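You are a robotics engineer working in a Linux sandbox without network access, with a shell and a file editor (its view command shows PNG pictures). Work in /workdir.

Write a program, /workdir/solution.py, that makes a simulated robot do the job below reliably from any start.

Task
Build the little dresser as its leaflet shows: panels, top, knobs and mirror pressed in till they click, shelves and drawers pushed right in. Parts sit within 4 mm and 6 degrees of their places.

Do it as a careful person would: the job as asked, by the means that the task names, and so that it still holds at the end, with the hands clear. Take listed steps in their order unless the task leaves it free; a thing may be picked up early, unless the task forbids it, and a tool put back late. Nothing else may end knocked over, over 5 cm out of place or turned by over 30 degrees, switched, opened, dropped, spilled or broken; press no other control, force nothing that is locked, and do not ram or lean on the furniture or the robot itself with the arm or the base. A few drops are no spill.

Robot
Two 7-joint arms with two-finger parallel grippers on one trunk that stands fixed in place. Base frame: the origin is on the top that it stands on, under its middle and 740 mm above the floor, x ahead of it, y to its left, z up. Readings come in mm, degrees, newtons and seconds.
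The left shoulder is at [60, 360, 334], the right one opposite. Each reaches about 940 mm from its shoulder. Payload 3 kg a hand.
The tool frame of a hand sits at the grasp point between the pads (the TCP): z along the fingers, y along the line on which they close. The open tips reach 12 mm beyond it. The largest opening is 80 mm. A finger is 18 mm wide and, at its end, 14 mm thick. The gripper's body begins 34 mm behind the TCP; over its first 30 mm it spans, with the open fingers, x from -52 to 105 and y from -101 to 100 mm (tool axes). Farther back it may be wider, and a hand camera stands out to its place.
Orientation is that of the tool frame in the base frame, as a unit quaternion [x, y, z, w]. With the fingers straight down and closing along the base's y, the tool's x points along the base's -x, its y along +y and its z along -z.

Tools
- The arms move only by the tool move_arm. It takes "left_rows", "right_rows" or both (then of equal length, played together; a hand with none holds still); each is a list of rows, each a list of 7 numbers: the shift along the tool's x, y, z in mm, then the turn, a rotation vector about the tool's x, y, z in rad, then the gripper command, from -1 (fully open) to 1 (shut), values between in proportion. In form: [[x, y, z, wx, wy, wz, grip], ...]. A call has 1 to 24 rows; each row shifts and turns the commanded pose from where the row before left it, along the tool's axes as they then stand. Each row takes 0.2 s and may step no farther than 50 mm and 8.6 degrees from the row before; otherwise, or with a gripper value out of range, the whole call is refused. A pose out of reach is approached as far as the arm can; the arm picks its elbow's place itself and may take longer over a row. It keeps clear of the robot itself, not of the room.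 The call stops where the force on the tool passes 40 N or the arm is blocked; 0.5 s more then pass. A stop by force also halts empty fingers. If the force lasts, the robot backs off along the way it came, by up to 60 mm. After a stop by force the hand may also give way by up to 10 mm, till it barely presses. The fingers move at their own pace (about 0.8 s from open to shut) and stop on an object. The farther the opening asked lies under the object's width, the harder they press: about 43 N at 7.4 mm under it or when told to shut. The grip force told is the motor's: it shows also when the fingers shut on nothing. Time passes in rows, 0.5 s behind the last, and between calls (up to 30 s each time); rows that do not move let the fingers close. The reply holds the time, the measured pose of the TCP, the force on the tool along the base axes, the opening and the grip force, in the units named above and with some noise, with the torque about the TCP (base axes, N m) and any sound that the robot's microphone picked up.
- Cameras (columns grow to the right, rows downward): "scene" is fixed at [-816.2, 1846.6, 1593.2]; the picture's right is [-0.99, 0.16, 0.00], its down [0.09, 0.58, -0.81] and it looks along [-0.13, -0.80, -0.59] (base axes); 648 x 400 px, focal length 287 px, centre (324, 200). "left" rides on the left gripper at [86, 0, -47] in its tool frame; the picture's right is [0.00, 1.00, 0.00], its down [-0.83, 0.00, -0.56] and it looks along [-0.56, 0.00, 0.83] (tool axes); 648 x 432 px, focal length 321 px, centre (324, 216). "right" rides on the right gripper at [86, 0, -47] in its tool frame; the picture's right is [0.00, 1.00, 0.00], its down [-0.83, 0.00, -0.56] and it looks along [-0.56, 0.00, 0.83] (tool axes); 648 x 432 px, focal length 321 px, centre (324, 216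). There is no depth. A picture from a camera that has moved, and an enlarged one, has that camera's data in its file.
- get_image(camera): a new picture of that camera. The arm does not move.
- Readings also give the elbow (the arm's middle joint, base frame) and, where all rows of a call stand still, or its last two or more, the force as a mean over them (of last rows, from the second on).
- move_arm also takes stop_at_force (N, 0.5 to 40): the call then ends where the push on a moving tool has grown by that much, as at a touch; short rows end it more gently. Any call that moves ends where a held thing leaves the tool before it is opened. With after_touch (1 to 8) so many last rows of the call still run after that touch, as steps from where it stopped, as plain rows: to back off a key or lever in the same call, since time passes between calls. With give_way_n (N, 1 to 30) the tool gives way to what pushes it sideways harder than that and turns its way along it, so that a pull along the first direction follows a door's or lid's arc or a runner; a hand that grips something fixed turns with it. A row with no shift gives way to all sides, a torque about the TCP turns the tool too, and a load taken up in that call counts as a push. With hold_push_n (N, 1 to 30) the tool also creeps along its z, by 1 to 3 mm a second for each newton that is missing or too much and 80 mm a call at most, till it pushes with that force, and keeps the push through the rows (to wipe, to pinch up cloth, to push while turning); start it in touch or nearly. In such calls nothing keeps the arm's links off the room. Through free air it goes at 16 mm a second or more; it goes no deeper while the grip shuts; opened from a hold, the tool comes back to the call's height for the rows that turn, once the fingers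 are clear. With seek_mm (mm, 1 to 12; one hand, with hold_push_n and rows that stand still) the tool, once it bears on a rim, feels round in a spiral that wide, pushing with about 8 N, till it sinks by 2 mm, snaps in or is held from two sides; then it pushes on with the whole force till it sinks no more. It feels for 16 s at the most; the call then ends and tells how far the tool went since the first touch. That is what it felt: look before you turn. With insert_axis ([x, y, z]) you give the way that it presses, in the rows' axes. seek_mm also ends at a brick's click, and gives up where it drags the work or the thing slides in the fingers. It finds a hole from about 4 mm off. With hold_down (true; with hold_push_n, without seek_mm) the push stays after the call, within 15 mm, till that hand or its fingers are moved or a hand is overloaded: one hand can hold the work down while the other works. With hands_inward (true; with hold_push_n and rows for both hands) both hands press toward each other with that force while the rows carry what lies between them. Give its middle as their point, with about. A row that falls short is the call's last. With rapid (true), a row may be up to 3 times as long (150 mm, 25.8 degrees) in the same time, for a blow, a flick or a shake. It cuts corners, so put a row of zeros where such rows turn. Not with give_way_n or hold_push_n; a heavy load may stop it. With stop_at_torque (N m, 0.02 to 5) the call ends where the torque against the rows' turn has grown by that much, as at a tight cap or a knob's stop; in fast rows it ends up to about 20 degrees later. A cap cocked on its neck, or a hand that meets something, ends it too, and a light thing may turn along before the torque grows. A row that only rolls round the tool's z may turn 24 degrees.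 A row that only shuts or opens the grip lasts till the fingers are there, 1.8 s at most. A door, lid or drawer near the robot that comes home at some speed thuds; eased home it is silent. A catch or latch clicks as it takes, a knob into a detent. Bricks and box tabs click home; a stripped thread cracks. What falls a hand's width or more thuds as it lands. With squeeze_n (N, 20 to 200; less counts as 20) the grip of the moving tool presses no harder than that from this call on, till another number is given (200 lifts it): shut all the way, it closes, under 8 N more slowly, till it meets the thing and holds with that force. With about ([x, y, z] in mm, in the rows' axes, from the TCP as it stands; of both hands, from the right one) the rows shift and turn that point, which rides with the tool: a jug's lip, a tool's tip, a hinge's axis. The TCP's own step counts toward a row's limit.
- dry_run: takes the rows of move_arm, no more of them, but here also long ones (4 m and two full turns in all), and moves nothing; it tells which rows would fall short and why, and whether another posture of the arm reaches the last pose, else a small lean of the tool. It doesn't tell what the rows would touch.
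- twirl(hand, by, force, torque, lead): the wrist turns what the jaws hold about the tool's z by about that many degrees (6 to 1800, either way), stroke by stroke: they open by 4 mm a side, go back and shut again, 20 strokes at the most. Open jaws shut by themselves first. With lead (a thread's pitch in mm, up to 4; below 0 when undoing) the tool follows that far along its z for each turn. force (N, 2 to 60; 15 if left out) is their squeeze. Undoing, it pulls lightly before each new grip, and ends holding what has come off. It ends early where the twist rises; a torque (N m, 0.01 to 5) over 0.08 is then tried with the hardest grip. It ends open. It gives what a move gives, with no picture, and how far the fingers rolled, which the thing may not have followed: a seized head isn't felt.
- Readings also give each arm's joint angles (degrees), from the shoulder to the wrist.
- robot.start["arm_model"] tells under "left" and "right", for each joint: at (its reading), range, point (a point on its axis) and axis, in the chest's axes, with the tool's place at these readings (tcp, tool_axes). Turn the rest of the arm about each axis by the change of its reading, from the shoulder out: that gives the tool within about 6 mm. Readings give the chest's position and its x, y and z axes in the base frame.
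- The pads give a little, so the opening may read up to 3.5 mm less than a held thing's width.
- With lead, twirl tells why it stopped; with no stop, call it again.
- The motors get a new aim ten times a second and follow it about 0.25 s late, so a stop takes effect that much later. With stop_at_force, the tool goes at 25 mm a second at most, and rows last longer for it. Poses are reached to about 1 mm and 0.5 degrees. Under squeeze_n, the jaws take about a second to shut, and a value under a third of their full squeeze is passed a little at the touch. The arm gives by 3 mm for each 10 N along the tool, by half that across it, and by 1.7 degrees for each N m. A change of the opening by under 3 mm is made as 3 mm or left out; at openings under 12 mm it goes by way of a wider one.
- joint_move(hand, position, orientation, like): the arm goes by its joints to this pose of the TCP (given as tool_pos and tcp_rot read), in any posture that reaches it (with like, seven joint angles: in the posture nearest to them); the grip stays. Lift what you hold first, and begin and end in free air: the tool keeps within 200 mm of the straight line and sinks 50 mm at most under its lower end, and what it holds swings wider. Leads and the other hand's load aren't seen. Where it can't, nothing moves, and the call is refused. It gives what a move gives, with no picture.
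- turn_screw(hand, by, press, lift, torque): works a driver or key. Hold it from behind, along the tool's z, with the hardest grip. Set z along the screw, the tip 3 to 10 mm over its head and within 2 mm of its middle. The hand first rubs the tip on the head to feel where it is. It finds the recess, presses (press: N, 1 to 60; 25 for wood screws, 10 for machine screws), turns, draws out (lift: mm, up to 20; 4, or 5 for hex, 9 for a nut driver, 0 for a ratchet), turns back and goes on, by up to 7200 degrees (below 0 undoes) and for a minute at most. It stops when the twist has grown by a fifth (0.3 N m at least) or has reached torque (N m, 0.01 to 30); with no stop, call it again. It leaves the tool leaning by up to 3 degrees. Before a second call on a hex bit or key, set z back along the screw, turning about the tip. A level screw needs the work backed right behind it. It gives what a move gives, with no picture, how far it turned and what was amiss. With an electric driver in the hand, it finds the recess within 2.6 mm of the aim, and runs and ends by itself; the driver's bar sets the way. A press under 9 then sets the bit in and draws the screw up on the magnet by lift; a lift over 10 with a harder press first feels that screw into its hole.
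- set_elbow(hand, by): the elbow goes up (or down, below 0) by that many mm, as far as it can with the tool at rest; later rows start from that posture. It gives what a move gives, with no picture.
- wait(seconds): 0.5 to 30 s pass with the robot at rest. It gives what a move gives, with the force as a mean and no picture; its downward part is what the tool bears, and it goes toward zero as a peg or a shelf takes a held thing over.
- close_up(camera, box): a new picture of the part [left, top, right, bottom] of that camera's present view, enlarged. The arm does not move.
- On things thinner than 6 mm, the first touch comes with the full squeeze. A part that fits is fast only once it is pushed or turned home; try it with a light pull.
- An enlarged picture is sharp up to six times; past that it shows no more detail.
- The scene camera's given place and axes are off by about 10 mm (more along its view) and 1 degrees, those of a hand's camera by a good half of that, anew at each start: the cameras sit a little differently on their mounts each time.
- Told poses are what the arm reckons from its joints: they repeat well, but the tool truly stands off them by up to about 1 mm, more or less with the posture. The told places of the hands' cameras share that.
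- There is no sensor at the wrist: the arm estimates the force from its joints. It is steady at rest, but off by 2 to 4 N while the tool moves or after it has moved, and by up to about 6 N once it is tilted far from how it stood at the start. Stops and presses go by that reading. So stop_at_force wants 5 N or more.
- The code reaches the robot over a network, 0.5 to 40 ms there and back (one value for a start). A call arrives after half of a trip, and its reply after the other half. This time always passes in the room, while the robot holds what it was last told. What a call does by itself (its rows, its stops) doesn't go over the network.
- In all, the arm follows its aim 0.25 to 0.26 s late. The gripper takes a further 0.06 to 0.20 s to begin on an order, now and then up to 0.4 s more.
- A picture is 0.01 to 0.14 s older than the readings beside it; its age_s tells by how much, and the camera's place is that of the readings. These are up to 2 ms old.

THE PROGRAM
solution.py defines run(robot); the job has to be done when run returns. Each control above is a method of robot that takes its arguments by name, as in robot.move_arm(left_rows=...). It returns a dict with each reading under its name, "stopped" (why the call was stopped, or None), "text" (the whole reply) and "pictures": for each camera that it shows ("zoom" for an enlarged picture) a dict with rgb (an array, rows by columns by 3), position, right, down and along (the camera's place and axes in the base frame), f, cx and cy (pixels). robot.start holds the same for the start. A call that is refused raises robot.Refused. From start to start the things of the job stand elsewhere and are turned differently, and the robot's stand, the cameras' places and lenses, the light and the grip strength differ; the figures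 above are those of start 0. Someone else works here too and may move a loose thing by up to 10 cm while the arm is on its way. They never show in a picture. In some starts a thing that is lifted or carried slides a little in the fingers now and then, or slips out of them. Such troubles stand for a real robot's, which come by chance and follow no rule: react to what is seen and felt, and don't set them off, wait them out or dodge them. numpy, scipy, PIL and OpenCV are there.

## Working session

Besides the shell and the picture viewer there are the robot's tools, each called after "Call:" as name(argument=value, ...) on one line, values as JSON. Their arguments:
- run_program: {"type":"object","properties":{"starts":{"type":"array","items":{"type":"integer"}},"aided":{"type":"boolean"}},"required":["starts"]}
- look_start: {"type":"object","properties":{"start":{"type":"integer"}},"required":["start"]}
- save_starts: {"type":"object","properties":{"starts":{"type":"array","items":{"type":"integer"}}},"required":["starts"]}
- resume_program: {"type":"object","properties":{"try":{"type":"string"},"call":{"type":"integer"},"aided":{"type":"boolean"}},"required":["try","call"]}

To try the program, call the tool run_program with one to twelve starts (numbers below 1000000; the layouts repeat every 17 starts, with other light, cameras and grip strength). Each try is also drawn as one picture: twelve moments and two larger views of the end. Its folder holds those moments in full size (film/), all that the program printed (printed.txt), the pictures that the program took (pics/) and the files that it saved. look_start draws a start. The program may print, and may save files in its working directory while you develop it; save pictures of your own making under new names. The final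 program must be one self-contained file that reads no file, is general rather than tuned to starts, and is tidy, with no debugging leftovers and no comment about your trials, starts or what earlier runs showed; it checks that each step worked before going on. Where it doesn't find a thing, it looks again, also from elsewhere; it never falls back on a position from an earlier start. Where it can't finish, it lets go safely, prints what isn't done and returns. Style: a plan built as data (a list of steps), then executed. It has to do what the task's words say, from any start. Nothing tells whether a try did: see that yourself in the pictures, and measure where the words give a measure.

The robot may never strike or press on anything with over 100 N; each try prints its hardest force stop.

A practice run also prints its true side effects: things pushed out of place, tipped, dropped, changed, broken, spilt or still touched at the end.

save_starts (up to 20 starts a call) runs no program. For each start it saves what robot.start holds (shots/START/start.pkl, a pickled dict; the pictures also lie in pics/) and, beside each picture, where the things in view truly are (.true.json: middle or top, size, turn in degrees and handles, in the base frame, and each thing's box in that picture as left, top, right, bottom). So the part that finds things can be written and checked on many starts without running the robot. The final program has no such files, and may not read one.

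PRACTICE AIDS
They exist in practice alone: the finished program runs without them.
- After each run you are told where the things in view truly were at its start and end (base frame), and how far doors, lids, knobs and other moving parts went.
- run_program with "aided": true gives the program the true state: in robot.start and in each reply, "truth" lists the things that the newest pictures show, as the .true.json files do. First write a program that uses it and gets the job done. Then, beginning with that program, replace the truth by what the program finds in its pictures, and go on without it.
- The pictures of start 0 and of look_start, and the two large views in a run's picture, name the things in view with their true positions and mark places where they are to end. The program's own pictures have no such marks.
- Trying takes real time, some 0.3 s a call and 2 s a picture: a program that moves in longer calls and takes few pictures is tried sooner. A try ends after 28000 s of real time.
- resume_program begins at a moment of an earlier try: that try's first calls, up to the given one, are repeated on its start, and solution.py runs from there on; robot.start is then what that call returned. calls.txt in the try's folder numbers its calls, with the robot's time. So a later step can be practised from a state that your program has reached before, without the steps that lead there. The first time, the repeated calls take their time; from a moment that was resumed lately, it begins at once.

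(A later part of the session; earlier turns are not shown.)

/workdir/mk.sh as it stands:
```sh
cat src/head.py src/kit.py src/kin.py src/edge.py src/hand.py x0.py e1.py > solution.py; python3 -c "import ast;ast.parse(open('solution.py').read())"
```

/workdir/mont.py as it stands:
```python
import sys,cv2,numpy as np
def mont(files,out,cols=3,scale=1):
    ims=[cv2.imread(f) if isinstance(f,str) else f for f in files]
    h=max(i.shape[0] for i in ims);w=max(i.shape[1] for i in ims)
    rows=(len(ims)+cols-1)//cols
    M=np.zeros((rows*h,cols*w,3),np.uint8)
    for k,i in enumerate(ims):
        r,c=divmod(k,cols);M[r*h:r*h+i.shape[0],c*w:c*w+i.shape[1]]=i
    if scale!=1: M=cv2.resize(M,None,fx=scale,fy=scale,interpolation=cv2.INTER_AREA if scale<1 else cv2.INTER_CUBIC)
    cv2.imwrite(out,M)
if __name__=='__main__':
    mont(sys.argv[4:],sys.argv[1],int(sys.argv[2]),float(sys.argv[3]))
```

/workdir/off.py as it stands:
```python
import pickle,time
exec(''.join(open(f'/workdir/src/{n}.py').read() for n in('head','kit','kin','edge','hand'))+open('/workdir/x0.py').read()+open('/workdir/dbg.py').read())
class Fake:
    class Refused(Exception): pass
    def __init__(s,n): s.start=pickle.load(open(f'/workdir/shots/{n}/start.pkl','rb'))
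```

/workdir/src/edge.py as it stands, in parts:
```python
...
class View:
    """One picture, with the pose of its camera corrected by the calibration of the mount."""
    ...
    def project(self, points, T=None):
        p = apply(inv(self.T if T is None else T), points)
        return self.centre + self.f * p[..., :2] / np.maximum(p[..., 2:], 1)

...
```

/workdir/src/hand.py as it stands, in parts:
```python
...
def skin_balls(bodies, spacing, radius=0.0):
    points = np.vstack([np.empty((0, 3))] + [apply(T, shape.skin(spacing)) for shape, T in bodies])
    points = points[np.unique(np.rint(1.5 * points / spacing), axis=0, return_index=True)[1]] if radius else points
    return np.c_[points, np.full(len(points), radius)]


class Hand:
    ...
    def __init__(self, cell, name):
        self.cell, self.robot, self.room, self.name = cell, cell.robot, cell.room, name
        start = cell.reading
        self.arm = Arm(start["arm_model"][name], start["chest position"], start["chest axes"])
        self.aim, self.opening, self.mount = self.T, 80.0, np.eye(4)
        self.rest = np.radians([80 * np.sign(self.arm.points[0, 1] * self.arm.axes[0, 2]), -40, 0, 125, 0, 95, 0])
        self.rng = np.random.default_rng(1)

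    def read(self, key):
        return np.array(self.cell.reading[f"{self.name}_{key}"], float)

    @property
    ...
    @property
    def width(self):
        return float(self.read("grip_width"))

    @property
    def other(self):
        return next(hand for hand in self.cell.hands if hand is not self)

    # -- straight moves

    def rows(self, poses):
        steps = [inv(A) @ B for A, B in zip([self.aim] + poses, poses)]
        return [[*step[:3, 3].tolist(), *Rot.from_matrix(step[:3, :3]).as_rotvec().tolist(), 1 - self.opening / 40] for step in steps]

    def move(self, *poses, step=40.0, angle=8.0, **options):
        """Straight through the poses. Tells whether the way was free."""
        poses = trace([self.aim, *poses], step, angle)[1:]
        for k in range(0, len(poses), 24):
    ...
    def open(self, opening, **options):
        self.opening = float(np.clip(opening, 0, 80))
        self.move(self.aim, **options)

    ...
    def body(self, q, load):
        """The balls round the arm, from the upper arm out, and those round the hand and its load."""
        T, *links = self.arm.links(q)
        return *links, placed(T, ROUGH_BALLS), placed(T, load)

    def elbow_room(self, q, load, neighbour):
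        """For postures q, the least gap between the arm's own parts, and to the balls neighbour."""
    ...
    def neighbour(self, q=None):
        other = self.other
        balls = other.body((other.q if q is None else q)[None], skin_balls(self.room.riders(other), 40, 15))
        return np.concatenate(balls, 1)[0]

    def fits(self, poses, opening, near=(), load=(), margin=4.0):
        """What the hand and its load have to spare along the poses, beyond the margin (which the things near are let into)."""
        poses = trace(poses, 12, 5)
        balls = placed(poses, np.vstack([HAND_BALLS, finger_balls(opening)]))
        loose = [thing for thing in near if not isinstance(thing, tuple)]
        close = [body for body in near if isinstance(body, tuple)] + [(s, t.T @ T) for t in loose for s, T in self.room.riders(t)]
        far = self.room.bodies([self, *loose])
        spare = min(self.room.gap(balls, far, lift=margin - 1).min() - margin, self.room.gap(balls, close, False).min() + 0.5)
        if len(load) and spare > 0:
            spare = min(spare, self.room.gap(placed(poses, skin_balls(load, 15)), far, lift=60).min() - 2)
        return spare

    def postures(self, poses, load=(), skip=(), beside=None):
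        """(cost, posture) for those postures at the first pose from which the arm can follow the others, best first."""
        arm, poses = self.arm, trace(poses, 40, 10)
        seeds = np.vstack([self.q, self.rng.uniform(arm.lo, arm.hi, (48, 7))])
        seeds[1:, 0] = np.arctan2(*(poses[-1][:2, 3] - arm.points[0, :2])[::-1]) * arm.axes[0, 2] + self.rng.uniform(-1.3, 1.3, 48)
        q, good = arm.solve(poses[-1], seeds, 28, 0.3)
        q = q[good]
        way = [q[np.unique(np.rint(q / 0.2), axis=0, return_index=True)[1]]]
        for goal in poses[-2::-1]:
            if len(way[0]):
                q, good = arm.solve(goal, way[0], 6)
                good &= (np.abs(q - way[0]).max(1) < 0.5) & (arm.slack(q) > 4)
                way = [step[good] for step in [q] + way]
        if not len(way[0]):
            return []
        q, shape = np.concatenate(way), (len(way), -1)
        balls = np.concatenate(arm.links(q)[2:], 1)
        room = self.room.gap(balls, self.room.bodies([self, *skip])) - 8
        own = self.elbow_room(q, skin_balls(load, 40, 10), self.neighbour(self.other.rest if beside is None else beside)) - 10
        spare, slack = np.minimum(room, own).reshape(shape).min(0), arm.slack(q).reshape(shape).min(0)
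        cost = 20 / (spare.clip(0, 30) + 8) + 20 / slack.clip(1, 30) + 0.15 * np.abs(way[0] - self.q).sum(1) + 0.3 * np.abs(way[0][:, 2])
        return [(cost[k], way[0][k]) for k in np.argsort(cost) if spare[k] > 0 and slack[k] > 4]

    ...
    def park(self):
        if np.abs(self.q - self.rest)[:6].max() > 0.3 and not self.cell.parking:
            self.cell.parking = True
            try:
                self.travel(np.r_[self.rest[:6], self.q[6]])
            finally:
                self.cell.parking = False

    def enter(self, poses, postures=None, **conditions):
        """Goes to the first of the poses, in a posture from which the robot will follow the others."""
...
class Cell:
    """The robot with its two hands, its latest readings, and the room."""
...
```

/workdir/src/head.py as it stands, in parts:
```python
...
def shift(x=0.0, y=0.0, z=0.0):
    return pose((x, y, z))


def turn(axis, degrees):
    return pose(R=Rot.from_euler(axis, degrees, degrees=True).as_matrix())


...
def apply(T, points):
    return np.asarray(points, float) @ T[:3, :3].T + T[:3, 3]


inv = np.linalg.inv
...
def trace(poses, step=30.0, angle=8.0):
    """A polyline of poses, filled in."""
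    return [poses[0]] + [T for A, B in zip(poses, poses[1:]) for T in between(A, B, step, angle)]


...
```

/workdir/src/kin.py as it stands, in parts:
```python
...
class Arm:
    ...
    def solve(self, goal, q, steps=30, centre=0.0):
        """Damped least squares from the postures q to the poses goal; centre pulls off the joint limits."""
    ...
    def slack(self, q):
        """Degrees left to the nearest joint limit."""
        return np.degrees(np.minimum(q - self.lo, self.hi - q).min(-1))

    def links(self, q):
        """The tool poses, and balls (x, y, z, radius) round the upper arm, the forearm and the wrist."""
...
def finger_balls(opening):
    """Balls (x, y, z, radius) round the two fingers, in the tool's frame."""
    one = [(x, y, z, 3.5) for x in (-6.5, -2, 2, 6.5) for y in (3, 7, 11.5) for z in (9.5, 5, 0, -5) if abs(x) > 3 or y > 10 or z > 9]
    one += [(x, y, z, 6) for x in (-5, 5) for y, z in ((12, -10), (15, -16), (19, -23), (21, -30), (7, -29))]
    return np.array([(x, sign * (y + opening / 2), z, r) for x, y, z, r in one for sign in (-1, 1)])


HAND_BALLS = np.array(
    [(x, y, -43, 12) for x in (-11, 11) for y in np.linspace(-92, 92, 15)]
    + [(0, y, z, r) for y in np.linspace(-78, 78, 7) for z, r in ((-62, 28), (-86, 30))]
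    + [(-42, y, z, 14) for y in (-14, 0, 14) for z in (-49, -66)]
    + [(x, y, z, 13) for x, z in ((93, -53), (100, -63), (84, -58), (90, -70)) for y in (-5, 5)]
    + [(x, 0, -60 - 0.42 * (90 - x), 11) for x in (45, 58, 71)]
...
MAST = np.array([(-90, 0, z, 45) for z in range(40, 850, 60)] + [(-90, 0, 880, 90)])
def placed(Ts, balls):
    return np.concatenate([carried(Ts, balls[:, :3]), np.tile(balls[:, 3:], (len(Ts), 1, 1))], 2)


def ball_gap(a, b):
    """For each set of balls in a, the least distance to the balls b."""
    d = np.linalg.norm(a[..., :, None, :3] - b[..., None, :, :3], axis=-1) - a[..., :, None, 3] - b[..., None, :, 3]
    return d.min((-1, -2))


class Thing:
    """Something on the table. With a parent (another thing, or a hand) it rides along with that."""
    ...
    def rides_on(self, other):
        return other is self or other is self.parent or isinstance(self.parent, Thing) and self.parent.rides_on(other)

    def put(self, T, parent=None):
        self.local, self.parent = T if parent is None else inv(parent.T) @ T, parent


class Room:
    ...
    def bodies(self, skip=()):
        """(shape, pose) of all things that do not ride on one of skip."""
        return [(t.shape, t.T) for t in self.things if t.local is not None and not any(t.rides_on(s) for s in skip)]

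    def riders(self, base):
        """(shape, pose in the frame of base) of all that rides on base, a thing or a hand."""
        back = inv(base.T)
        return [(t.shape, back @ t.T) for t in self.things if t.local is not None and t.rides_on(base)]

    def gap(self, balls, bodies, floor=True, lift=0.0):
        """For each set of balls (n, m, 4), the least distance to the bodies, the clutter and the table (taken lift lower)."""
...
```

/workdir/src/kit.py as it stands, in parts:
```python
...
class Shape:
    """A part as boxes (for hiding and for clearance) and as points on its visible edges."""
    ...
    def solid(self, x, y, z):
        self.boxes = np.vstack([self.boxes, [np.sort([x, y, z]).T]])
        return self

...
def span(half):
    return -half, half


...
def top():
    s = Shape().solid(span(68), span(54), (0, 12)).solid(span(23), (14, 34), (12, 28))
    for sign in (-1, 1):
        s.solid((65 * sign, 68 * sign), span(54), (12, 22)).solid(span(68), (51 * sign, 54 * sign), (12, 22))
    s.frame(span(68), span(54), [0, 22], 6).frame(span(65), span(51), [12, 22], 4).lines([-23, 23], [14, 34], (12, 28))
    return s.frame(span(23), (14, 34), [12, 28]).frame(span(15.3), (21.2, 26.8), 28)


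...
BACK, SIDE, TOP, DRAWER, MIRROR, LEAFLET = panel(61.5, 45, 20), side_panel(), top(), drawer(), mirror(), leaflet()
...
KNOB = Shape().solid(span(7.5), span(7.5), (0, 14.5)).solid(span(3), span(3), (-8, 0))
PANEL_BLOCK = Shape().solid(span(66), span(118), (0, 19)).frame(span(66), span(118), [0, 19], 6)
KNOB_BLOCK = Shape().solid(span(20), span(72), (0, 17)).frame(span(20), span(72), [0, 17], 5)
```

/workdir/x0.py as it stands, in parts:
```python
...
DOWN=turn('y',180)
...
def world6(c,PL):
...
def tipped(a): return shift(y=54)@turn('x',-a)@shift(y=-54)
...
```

```bash
cd /workdir; python3 - <<'EOF'
s=open('src/hand.py').read()
a=s.index('    def fits('); b=s.index('    def postures(')
s=s[:a]+'''    def fits(self, poses, opening, near=(), load=(), skip=(), margin=4.0):
        """What the hand and its load have to spare along the poses: they may come right up to the things near, and keep margin from others."""
        poses = trace(poses, 12, 5)
        balls = placed(poses, np.vstack([HAND_BALLS, finger_balls(opening)]))
        far = self.room.bodies([self, *near, *skip])
        close = [(t.shape, t.T) for t in self.room.things if t.local is not None and any(t.rides_on(n) for n in near)]
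        spare = min(self.room.gap(balls, far, lift=margin - 1).min() - margin, self.room.gap(balls, close, False).min() + 0.5)
        if len(load) and spare > 0:
            spare = min(spare, self.room.gap(placed(poses, skin_balls(load, 15)), far, lift=60).min() - margin / 2)
        return spare

'''+s[b:]
open('src/hand.py','w').write(s)
EOF
cat > t2.py <<'EOF'
exec(open('off.py').read())
c=Cell(Fake(6)); L,Rr=c.hands
PL=shift(296.8,138.2)@turn('z',-121); W=world6(c,PL); W['c']=c; top=W['top']; pl=W['plinth']; top.put(PL@shift(z=140),pl)
g=shift(0,24,140+28)@turn('z',90)@turn('y',-40)@DOWN
load=[(s,inv(g)@T) for s,T in c.room.riders(pl)]; t0=time.time()
for x in (200,250,300,350,400):
    for y in (100,150,200,250,300):
        o=[]
        for a in range(0,360,30):
            S=shift(x,y)@turn('z',a); ww=[shift(z=60)@S@g]+[S@tipped(t)@g for t in range(0,91,10)]
            f=L.fits(ww,46,(),load,[pl],10)
            if f>0:
                q=[h.postures(ww,load,[pl]) for h in c.hands]; o.append((a,*[round(float(k[0][0]),1) if k else None for k in q]))
        print(x,y,o)
print(time.time()-t0)
EOF
python3 t2.py
```

```text
200 100 [(0, None, None)]
200 150 [(0, None, None), (30, None, None), (60, None, None), (90, None, None), (120, None, None)]
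200 200 [(0, None, None), (30, None, None), (60, None, None), (90, None, None), (120, None, None), (150, None, None), (330, None, None)]
200 250 [(30, None, None), (60, None, None), (90, None, None), (120, None, None), (150, None, None)]
200 300 [(30, None, None), (60, None, None), (90, None, None), (120, None, None), (150, None, None), (240, None, None)]
250 100 [(0, None, None)]
250 150 [(0, None, None), (30, None, None), (60, None, None), (90, None, None), (120, None, None)]
250 200 [(0, None, None), (30, None, None), (60, None, None), (90, None, None), (120, None, None)]
250 250 [(30, None, None), (60, None, None), (90, None, None), (120, None, None)]
250 300 [(60, None, None), (90, None, None), (120, None, None)]
300 100 [(0, None, None), (90, None, None)]
300 150 [(0, None, None), (30, None, None), (60, None, None), (90, None, None)]
300 200 [(0, None, None), (30, None, None), (60, None, None), (90, None, None), (120, None, None)]
300 250 [(60, None, None), (90, None, None), (120, None, None)]
300 300 [(60, None, None), (90, None, None), (120, None, None)]
350 100 []
350 150 [(30, None, None), (60, None, None), (90, None, None)]
350 200 [(0, None, None), (30, None, None), (60, None, None), (90, None, None)]
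350 250 [(90, None, None), (120, None, None)]
350 300 [(90, None, None)]
400 100 []
400 150 [(30, None, None), (60, None, None), (90, None, None)]
400 200 [(60, None, None), (90, None, None)]
400 250 []
400 300 []
15.301985502243042
```

```bash
cd /workdir; cat >> dbg.py <<'EOF'
def why(h,poses,load=(),skip=()):
    arm,poses=h.arm,trace(poses,40,10)
    q,good=arm.solve(poses[-1],h.rng.uniform(arm.lo,arm.hi,(200,7)),40,0.3); q=q[good]
    way=[q[np.unique(np.rint(q/0.2),axis=0,return_index=True)[1]]]; n=[len(way[0])]
    for goal in poses[-2::-1]:
        if len(way[0]):
            q,good=arm.solve(goal,way[0],6); good&=(np.abs(q-way[0]).max(1)<0.5)&(arm.slack(q)>4); last=way[0]; way=[s[good] for s in [q]+way]; n.append(int(good.sum()))
            if not good.any(): print('   died at',np.round(np.degrees(q[np.argmax(arm.slack(last))])))
    print(h.name,n)
    if len(way[0]):
        q,shape=np.concatenate(way),(len(way),-1); balls=np.concatenate(arm.links(q)[2:],1)
        print('   room',h.room.gap(balls,h.room.bodies([h,*skip])).reshape(shape).min(0)[:8],'own',h.elbow_room(q,skin_balls(load,40,10),h.neighbour(h.other.rest)).reshape(shape).min(0)[:8],'noload',h.elbow_room(q,np.empty((0,4)),h.neighbour(h.other.rest)).reshape(shape).min(0)[:8])
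EOF
cat > t2.py <<'EOF'
exec(open('off.py').read())
c=Cell(Fake(6)); L,Rr=c.hands
PL=shift(296.8,138.2)@turn('z',-121); W=world6(c,PL); W['c']=c; top=W['top']; pl=W['plinth']; top.put(PL@shift(z=140),pl)
g=shift(0,24,140+28)@turn('z',90)@turn('y',-40)@DOWN
load=[(s,inv(g)@T) for s,T in c.room.riders(pl)]; t0=time.time()
for x,y,a in ((300,150,0),(400,150,90),(400,150,60),(300,200,120),(300,100,180),(400,50,180),(400,0,0),(300,0,270)):
    S=shift(x,y)@turn('z',a); ww=[shift(z=60)@S@g]+[S@tipped(t)@g for t in range(0,91,10)]
    print(x,y,a)
    for h in c.hands: why(h,ww,load,list(W.values())[:-1])
EOF
python3 t2.py
```

```text
300 150 0
   died at [-83. -58.  89. 172.  92.  87.  13.]
left [40, 24, 0]
right [0]
400 150 90
   died at [ -64.  -16.  102.  146. -151.  -33.   13.]
left [32, 2, 2, 2, 1, 1, 1, 0]
right [32, 31, 31, 29, 28, 28, 28, 26, 26, 26, 26, 25, 25, 25, 25, 25, 25]
   room [45. 45. 45. 45. 45. 45. 45. 45.] own [-124.36 -120.57 -119.28 -106.03 -110.78 -120.63 -120.33    0.1 ] noload [-124.36 -120.57 -119.28 -106.03 -110.78 -120.63 -120.33    0.1 ]
400 150 60
left [0]
right [34, 34, 34, 34, 34, 31, 31, 31, 31, 31, 30, 30, 30, 30, 30, 30]
   room [45. 45. 45. 45. 45. 45. 45. 45.] own [-133.62 -133.62 -133.62 -133.62 -133.62 -133.62 -133.62 -133.62] noload [-133.62 -133.62 -133.62 -133.62 -133.62 -133.62 -133.62 -133.62]
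300 200 120
   died at [-47.  75.  98. 172. -84.  85. -25.]
left [37, 34, 22, 8, 5, 0]
right [41, 41, 38, 36, 34, 17, 17, 16, 16, 15, 15, 15, 15, 15, 15, 15]
   room [22.89 45.   45.   45.   41.29 32.04 24.25 23.05] own [-104.11  -79.38  -79.38  -79.38  -79.38  -79.38  -96.83 -103.04] noload [-104.11  -79.38  -79.38  -79.38  -79.38  -79.38  -96.83 -103.04]
300 100 180
left [31, 29, 27, 26, 26, 26, 26, 26, 26, 26, 18, 17, 17, 12, 11, 11, 10]
   room [45. 45. 45. 45. 45. 45. 45. 45.] own [-76.54 -77.63 -71.06 -71.69   5.51   5.69   5.56   5.66] noload [-76.54 -77.63 -71.06 -71.69   5.51   5.69   5.56   5.66]
right [36, 27, 27, 27, 26, 11, 10, 9, 9, 7, 1, 1, 1, 1, 1, 1, 1]
   room [32.15] own [43.65] noload [43.65]
400 50 180
   died at [ 65.  58.  -4.  69. -14.  90. -23.]
left [36, 0]
right [45, 45, 45, 43, 42, 20, 10, 10, 10, 10, 10, 10, 8, 8, 8, 8, 8]
   room [45. 45. 45. 45. 45. 45. 45. 45.] own [-72.72 -76.61 -76.27 -71.09 -74.64 -77.12 -80.2  -79.94] noload [-72.72 -76.61 -76.27 -71.09 -74.64 -77.12 -80.2  -79.94]
400 0 0
left [43, 43, 43, 41, 41, 27, 23, 23, 20, 18, 17, 13, 11, 11, 11, 11, 11]
   room [45. 45. 45. 45. 45. 45. 45. 45.] own [-81.81 -76.52 -82.32 -80.21 -67.92 -76.74 -79.65 -79.92] noload [-81.81 -76.52 -82.32 -80.21 -67.92 -76.74 -79.65 -79.92]
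right [0]
300 0 270
left [21, 21, 21, 21, 21, 21, 21, 21, 21, 21, 19, 19, 19, 9, 6, 2, 2]
   room [14.15 14.15] own [-92.88 -87.65] noload [-92.88 -87.65]
right [21, 21, 21, 21, 21, 21, 21, 21, 21, 21, 19, 19, 19, 9, 6, 2, 2]
   room [14.15 14.15] own [-92.58 -87.4 ] noload [-92.58 -87.4 ]
```

```bash
cd /workdir; cat > t2.py <<'EOF'
exec(open('off.py').read())
c=Cell(Fake(6)); L,Rr=c.hands
g=shift(0,24,140+28)@turn('z',90)@turn('y',-40)@DOWN
def comp(h,q):
    upper,lower,wrist,hand,load=h.body(q,np.empty((0,4))); end=np.concatenate([wrist,hand],1); al=np.concatenate([upper[:,2:],lower,end],1)
    return np.c_[ball_gap(end,h.arm.column),ball_gap(end,upper),ball_gap(lower,h.arm.column),ball_gap(hand[:,:-3],lower),ball_gap(al,h.neighbour(h.other.rest)),ball_gap(al,MAST),ball_gap(al,h.other.arm.column)]
for h,x,y,a in ((Rr,400,50,180),(Rr,400,150,60),(L,300,0,270),(L,300,100,180)):
    S=shift(x,y)@turn('z',a); poses=trace([S@tipped(t)@g for t in range(0,91,10)],40,10); arm=h.arm
    q,good=arm.solve(poses[-1],h.rng.uniform(arm.lo,arm.hi,(200,7)),40,0.3); way=[q[good]]
    for goal in poses[-2::-1]:
        q,good=arm.solve(goal,way[0],6); good&=(np.abs(q-way[0]).max(1)<0.5)&(arm.slack(q)>4); way=[s[good] for s in [q]+way]
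    way=np.array(way); C=np.array([comp(h,q) for q in way]); k=C.min((0,2)).argmax()
    print(h.name,x,y,a); print(np.round(np.c_[np.degrees(way[::4,k]),C[::4,k]]))
EOF
python3 t2.py
```

```text
right 400 50 180
[[119.  68. -78. 106.  34.  88. 114. 395. 349. 207. 101.  53. -36. 141.]
 [128.  60. -84. 128.  47.  71. 103. 304. 238. 214. 119.  78. -32. 218.]
 [129.  47. -87. 147.  71.  54.  78. 186. 123. 169. 132. 138.  -2. 324.]
 [109.  37. -77. 154.  99.  59.  41. 134.  86. 130. 132. 162.  60. 394.]]
right 400 150 60
[[-10.  59.  68. 109. -17.  52. -90. 415. 352. 213. 137. 248. 338. 287.]
 [ 12.  41.  58. 112. -33.  48. -65. 389. 337. 225. 134. 139. 263. 163.]
 [ 32.  40.  46. 106. -47.  57. -47. 400. 345. 225. 131.  28. 198.  86.]
 [ 60.  54.  32.  87. -62.  81. -33. 447. 355. 215. 117. -27. 112. -84.]]
left 300 0 270
[[155.  30. -93. 156. -39.   9. 104. 150.  95. 150. 147. 186.  74. 237.]
 [123.   8. -74. 148. -24.  18.  73. 218. 166. 212. 146. 232. 151. 289.]
 [ 83.  21. -41. 127.  26.  43.  24. 322. 278. 236. 148. 224. 134. 327.]
 [ 60.  42. -30.  99.  37.  75.  12. 431. 353. 223. 124. 213. 196. 399.]]
left 300 100 180
[[  77.  -16.  -28.  165.   95.   19. -133.   83.   61.   89.  145.  308.  244.  391.]
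 [  69.   -7.  -12.  160.   43.   14.  -73.  135.  116.  139.  146.  213.  189.  315.]
 [  68.    9.   -7.  139.   -2.   37.  -28.  286.  277.  241.  148.  166.  159.  239.]
 [  73.   32.   -8.  111.   -9.   66.  -19.  385.  352.  231.  131.   96.  102.  129.]]
```

```bash
cd /workdir; cat > t2.py <<'EOF'
exec(open('off.py').read())
c=Cell(Fake(6)); L,Rr=c.hands; h=L; arm=h.arm
def own(q):
    upper,lower,wrist,hand,load=h.body(q,np.empty((0,4))); end=np.concatenate([wrist,hand],1)
    return np.min([ball_gap(end,h.arm.column),ball_gap(end,upper),ball_gap(lower,h.arm.column)+15,ball_gap(hand[:,:-3],lower)+10,(lower[...,2]-lower[...,3]).min(1),(wrist[...,2]-wrist[...,3]).min(1)],0)
def best(poses):
    poses=trace(poses,40,10)
    q,good=arm.solve(poses[len(poses)//2],h.rng.uniform(arm.lo,arm.hi,(80,7)),30,0.3); q0=q[good]
    if not len(q0): return 0
    s=np.where(own(q0)>10,arm.slack(q0),0)
    for ps in (poses[len(poses)//2:],poses[len(poses)//2::-1]):
        p=q0
        for goal in ps:
            q,good=arm.solve(goal,p,5); s=np.minimum(s,np.where(good&(np.abs(q-p).max(1)<0.5)&(own(q)>10),arm.slack(q),0)); p=q
    return int(s.max())
g=shift(0,24,140+28)@turn('z',90)@turn('y',-40)@DOWN
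print('top heading rel. radial:',list(range(0,360,30)))
for r in range(250,751,50):
    print(r,[best([shift(60+r,360)@turn('z',a-90)@shift(y=-100)@tipped(t)@g for t in range(0,91,10)]) for a in range(0,360,30)])
EOF
python3 t2.py
```

```text
top heading rel. radial: [0, 30, 60, 90, 120, 150, 180, 210, 240, 270, 300, 330]
250 [0, 0, 0, 0, 0, 0, 0, 0, 0, 0, 0, 0]
300 [0, 0, 0, 7, 0, 0, 0, 0, 0, 7, 0, 0]
350 [0, 0, 7, 13, 8, 0, 0, 0, 8, 14, 8, 0]
400 [2, 0, 13, 22, 16, 7, 0, 0, 16, 23, 14, 1]
450 [10, 11, 16, 29, 19, 14, 0, 12, 21, 27, 22, 10]
500 [0, 15, 26, 20, 17, 15, 0, 17, 31, 37, 30, 18]
550 [0, 0, 32, 26, 15, 8, 0, 27, 39, 47, 36, 0]
600 [0, 0, 0, 31, 14, 0, 0, 0, 47, 48, 0, 0]
650 [0, 0, 0, 29, 10, 0, 0, 0, 41, 40, 0, 0]
700 [0, 0, 0, 26, 0, 0, 0, 0, 0, 30, 0, 0]
750 [0, 0, 0, 0, 0, 0, 0, 0, 0, 0, 0, 0]
```

```bash
cd /workdir
python3 - <<'EOF'
s=open('src/hand.py').read()
s=s.replace('''        self.rng = np.random.default_rng(1)
''','''        self.rng = np.random.default_rng(1)
        picture = start["pictures"].get(name) or self.robot.get_image(camera=name)["pictures"][name]
        self.lens = View(picture)
        self.camera = inv(self.T) @ self.lens.told
''')
s=s.replace('''    # -- straight moves
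''','''    # -- pictures

    def look(self, points=None, border=12.0):
        """A picture: the whole, or enlarged to show the points with a border (mm) round them."""
        size, eye, zoom = self.lens.size, self.T @ self.camera @ self.mount, 1.0
        if points is not None:
            pixels = self.lens.project(points, eye)
            pad = border * self.lens.f / np.linalg.norm(points - eye[:3, 3], axis=1).min()
            low, high = np.clip([pixels.min(0) - pad, pixels.max(0) + pad], 0, size)
            zoom = min(6.0, (size / np.maximum(high - low, 1)).min())
        if zoom < 1.15:
            picture = self.robot.get_image(camera=self.name)["pictures"][self.name]
        else:
            extent = np.ceil(size[1] / zoom / 2) * np.array([2 * size[0] / size[1], 2])
            corner = np.clip((low + high - extent) // 2, 0, size - extent)
            picture = self.robot.close_up(camera=self.name, box=np.r_[corner, corner + extent].astype(int).tolist())["pictures"]["zoom"]
        self.last_picture = picture
        return View(picture, self.mount, [(finger, self.T @ turn("z", a) @ shift(y=self.width / 2)) for finger in [FINGER] for a in (0, 180)])

    # -- straight moves
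''')
open('src/hand.py','w').write(s)
s=open('src/kit.py').read()
s=s.replace('''PANEL_BLOCK = ''','''FINGER = Shape().solid(span(9.6), (-0.3, 15), (-12, 12.5)).solid(span(11.5), (-0.3, 27), (-40, -9))
PANEL_BLOCK = ''')
open('src/kit.py','w').write(s)
EOF
cat > e1.py <<'EOF'
def run(robot):
    c=Cell(robot); L,Rr=c.hands; out={'start':{k:v for k,v in robot.start.items() if k!='truth'},'pics':{}}; truth=[]
    def note(ts):
        for t in ts or []:
            if not any(t['name']==u['name'] and np.linalg.norm(np.subtract(t['centre'],u['centre']))<5 for u in truth): truth.append(t)
    note(robot.start.get('truth'))
    class Spy:
        Refused=robot.Refused
        def __getattr__(s,k):
            def f(**kw):
                r=getattr(robot,k)(**kw); note(r.get('truth')); return r
            return f
    c.robot=L.robot=Rr.robot=Spy()
    def snap(h,tag,pts=None,b=12):
        h.look(pts,b); p=dict(h.last_picture); p['last']={a:b for a,b in c.reading.items() if a not in('pictures','truth')}; p['hand']=h.name; out['pics'][h.name[0]+tag]=p
    c.room.things.append(Thing('lid',Shape().solid((100,770),span(1500),(0,200)).solid((530,770),span(1500),(0,270)),np.eye(4))); lid=c.room.things[-1]
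    for h,sg in((L,1),(Rr,-1)):
        h.other.park()
        for k,(x,y) in enumerate(((330,130),(470,420),(360,720))):
            o=[]
            for a in (90,270):
                T=shift(x,sg*y,600)@turn('z',a)@turn('x',180)@inv(h.camera); o+=[(cc,q,T) for cc,q in h.postures([T])[:1]]
            if not o: print('no survey',h.name,k); continue
            cc,q,T=min(o,key=lambda v:v[0]); h.enter([T],[(cc,q)]); snap(h,f'S{k}'); print(h.name,k,round(cc,1),np.round(np.degrees(q)))
    c.room.things.remove(lid)
    for t in truth:
        sz=t['size'] if t['tilt']==0 else [max(t['size'])]*3
        T=shift(*t['centre'][:2])@turn('z',t['yaw'])
        c.room.things.append(Thing(t['name'],LEAFLET if 'leaflet' in t['name'] else Shape().solid(span(sz[0]/2),span(sz[1]/2),(0,t['foot_top_z'][1])),T))
    for h in (Rr,L):
        base=h.arm.points[0,:2]
        cand=sorted([t for t in truth if t['name'] in('dresser plinth','dresser top','little drawer')],key=lambda t:abs(np.linalg.norm(t['centre'][:2]-base)-470)+100*(t['name']=='little drawer'))
        done=False
        for t in cand:
            P=np.array(t['centre']); pts=P+np.array(list(itertools.product((-75,75),(-75,75),(-9,15))))
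            for a0 in range(0,360,30):
                Ts=[shift(P[0],P[1],z)@turn('z',a0+a)@shift(dx,dy)@DOWN for a,z,dx,dy in((-100,190,0,0),(0,190,0,0),(100,190,0,0),(50,300,-90,90),(-50,300,-90,-90))]
                if h.fits(Ts,80,margin=20)>0:
                    p=h.postures(Ts)
                    if p: done=True; break
            if done: break
        if not done: print('no calib',h.name); continue
        print(h.name,t['name'],a0); out[h.name+'_target']=t
        h.enter(Ts,p)
        for k,T in enumerate(Ts):
            h.move(T); snap(h,f'C{k}',pts,5)
            if k==1:
                snap(h,'F0',apply(h.T,[[x,y,z] for x in(-9,9) for y in(-56,56) for z in(-10,12)]),3); h.open(10); h.move(h.aim)
                snap(h,'F1',apply(h.T,[[x,y,z] for x in(-9,9) for y in(-22,22) for z in(-10,12)]),3); h.open(80); h.move(h.aim)
    out['truth']=truth; pickle.dump(out,open('data.pkl','wb'))
EOF
sh mk.sh
```

```text
(no output)
```

Call:
run_program(starts=[0], aided=true)

```text
start 0: the program ran to its end; ended at 91 s after 79 calls; force stops 0; side effects: none; picture: runs/019_start0/film.png
truly, at the start (base frame, mm): dresser plinth middle [429.0, 23.0, 9.0], turned 161.0 degrees; slide-in shelf middle [532.0, 281.0, 49.0], turned 1.0 degrees; slide-in shelf middle [533.0, 240.0, 49.0], turned 1.0 degrees; little drawer middle [414.0, -116.0, 19.0], turned -180.0 degrees; little drawer middle [226.0, -234.0, 19.0], turned -146.0 degrees; back panel middle [530.0, 404.0, 80.0], turned 1.0 degrees; side panel middle [531.0, 363.0, 80.0], turned -89.0 degrees; side panel middle [532.0, 322.0, 80.0], turned -89.0 degrees; dresser top middle [257.0, 296.0, 14.0], turned 28.0 degrees; round mirror middle [533.0, 199.0, 57.0], turned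 1.0 degrees; dresser leaflet middle [646.0, -58.0, 133.0], turned -90.0 degrees; panel block middle [532.0, 302.0, 10.0], turned -89.0 degrees; knob block middle [425.0, -219.0, 9.0], turned -72.0 degrees; dish divider middle [265.0, 495.0, 35.0], turned -180.0 degrees; dish divider middle [265.0, 535.0, 35.0], turned -180.0 degrees; dish divider middle [265.0, 575.0, 35.0], turned -180.0 degrees
truly, at the end (base frame, mm): dresser plinth middle [429.0, 23.0, 9.0], turned 161.0 degrees; slide-in shelf middle [532.0, 281.0, 49.0], turned 1.0 degrees; slide-in shelf middle [533.0, 240.0, 49.0], turned 1.0 degrees; little drawer middle [262.0, -89.0, 19.0], turned 180.0 degrees; little drawer middle [414.0, -116.0, 19.0], turned -180.0 degrees; little drawer middle [226.0, -234.0, 19.0], turned -146.0 degrees; back panel middle [530.0, 404.0, 80.0], turned 1.0 degrees; side panel middle [531.0, 363.0, 80.0], turned -89.0 degrees; side panel middle [532.0, 322.0, 80.0], turned -89.0 degrees; dresser top middle [257.0, 296.0, 14.0], turned 28.0 degrees; round mirror middle [533.0, 199.0, 57.0], turned 1.0 degrees; dresser leaflet middle [646.0, -58.0, 133.0], turned -90.0 degrees; knob block middle [425.0, -219.0, 9.0], turned -72.0 degrees; panel block middle [532.0, 302.0, 10.0], turned -89.0 degrees
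left 0 1.7 [ 12. -10.  13. 102.  18. 119.  29.]
left 1 1.6 [  1.   7.  -7.  81.  -3. 126.  -8.]
left 2 1.5 [-35.   7.  -2.  82. -22. 117. -42.]
right 0 1.8 [  5. -11.  19. 103.  19. 119.  27.]
right 1 1.5 [ -7.   7.   1.  81.  -4. 126.  -7.]
right 2 1.5 [-35.   7.  -2.  82. -22. 117. -42.]
right dresser plinth 30
left dresser plinth 180
```

```bash
cd /workdir; cat > vd.py <<'EOF'
import pickle,sys,glob
from mont import mont
def data(n):
    f=sorted(glob.glob(f'/workdir/runs/*_start{n}/data.pkl'))[-1]; return pickle.load(open(f,'rb'))
if __name__=='__main__':
    ims=[]
    for n in sys.argv[1].split(','):
        d=data(n); ims+=[d['pics'][t]['rgb'][...,::-1] for t in sys.argv[4:] if t in d['pics']]
    mont(ims,'pics/m1.png',int(sys.argv[2]),float(sys.argv[3]))
EOF
python3 vd.py 0 3 1 lS2 lS1 lS0 rS0 rS1 rS2 lC0 lF0 lF1
```

```text
(no output)
```

View /workdir/pics/m1.png

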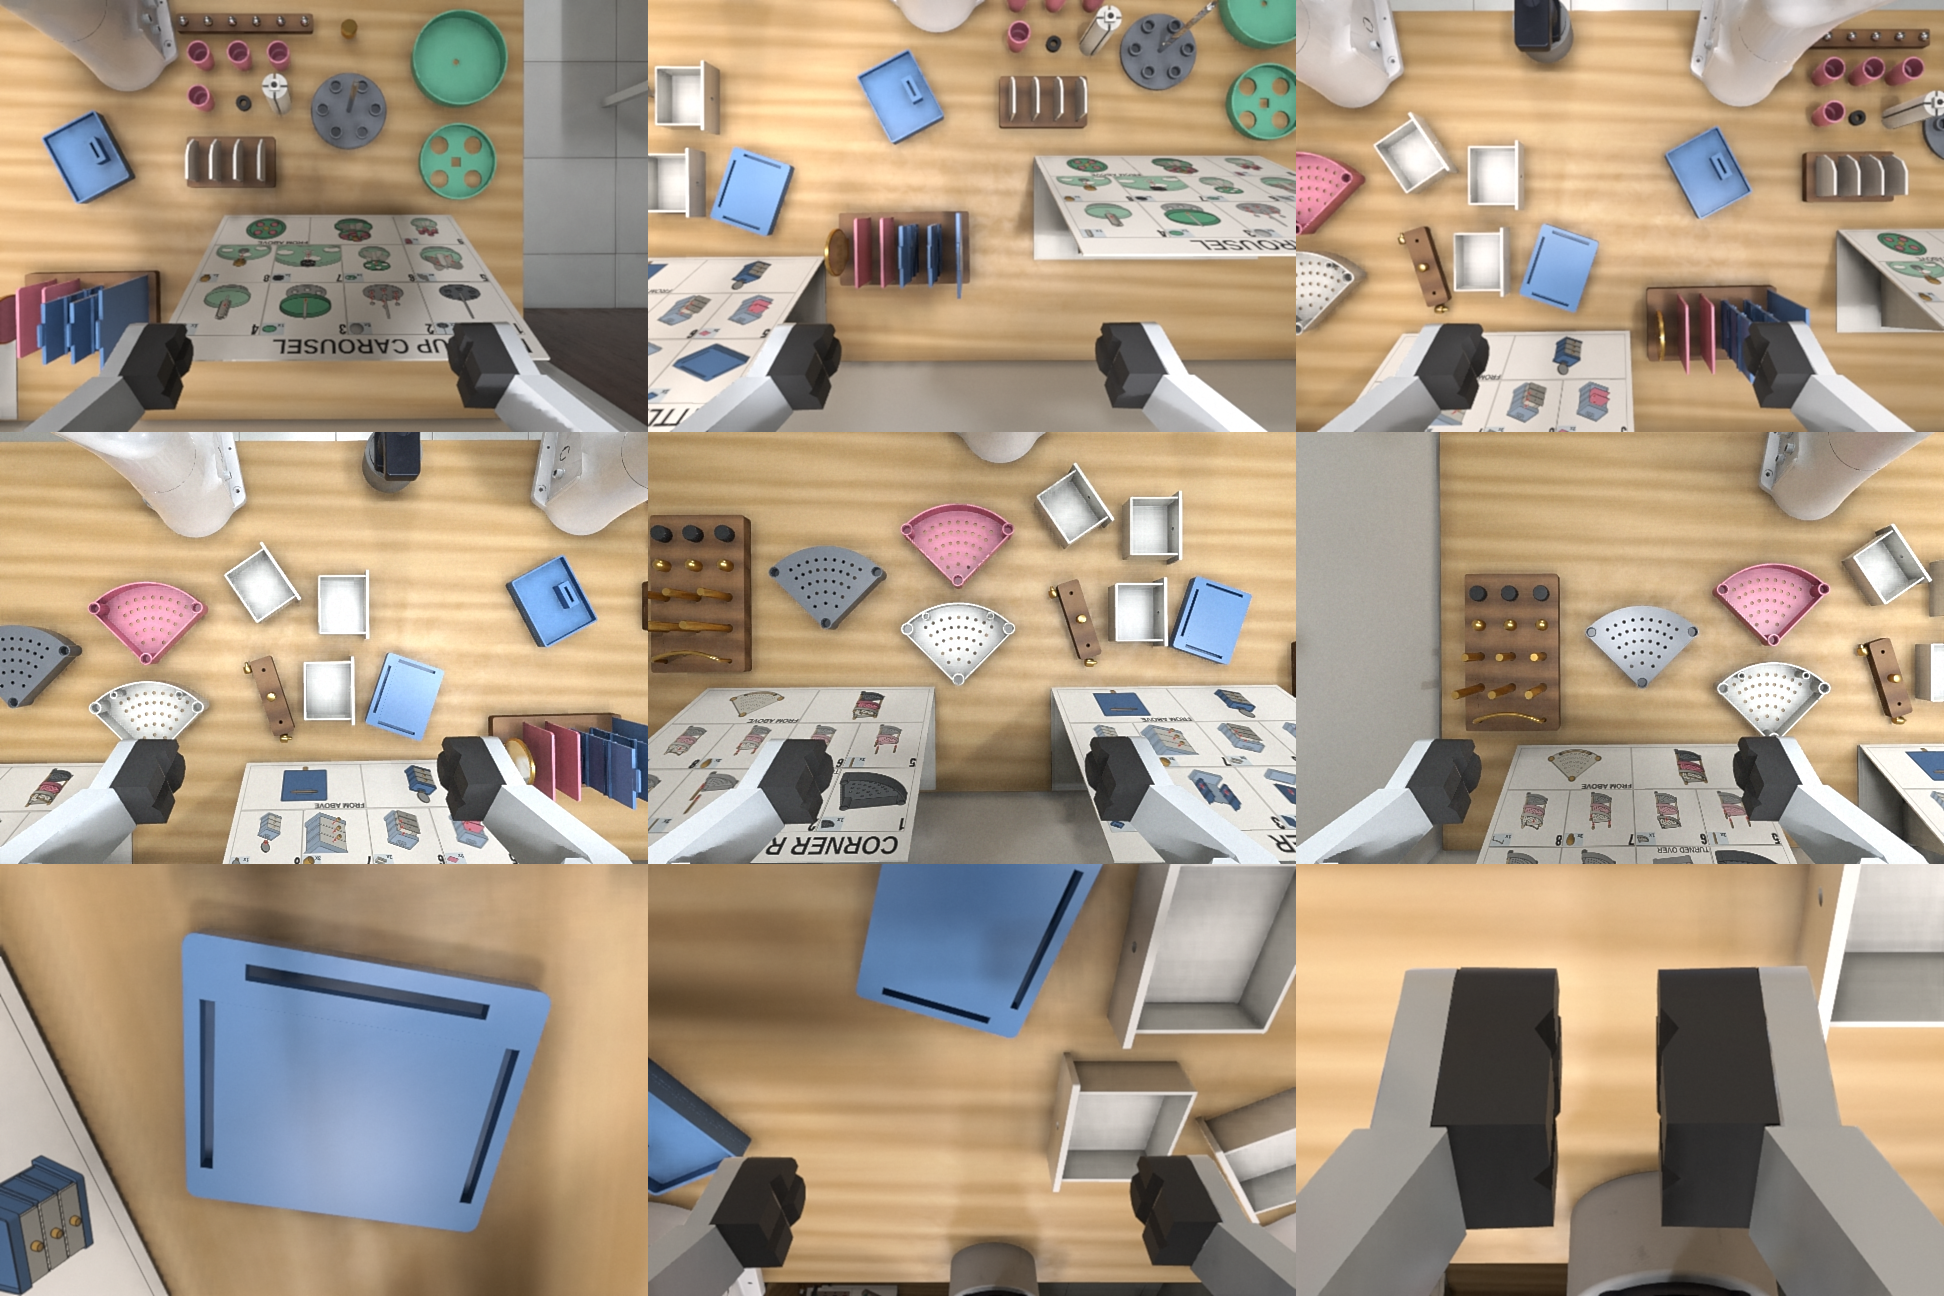

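```bash
cd /workdir
sed -i "s/; print(h.name,k,round(cc,1),np.round(np.degrees(q)))//; s/print(h.name,t\['name'\],a0); //" e1.py; sh mk.sh
```

```text
(no output)
```

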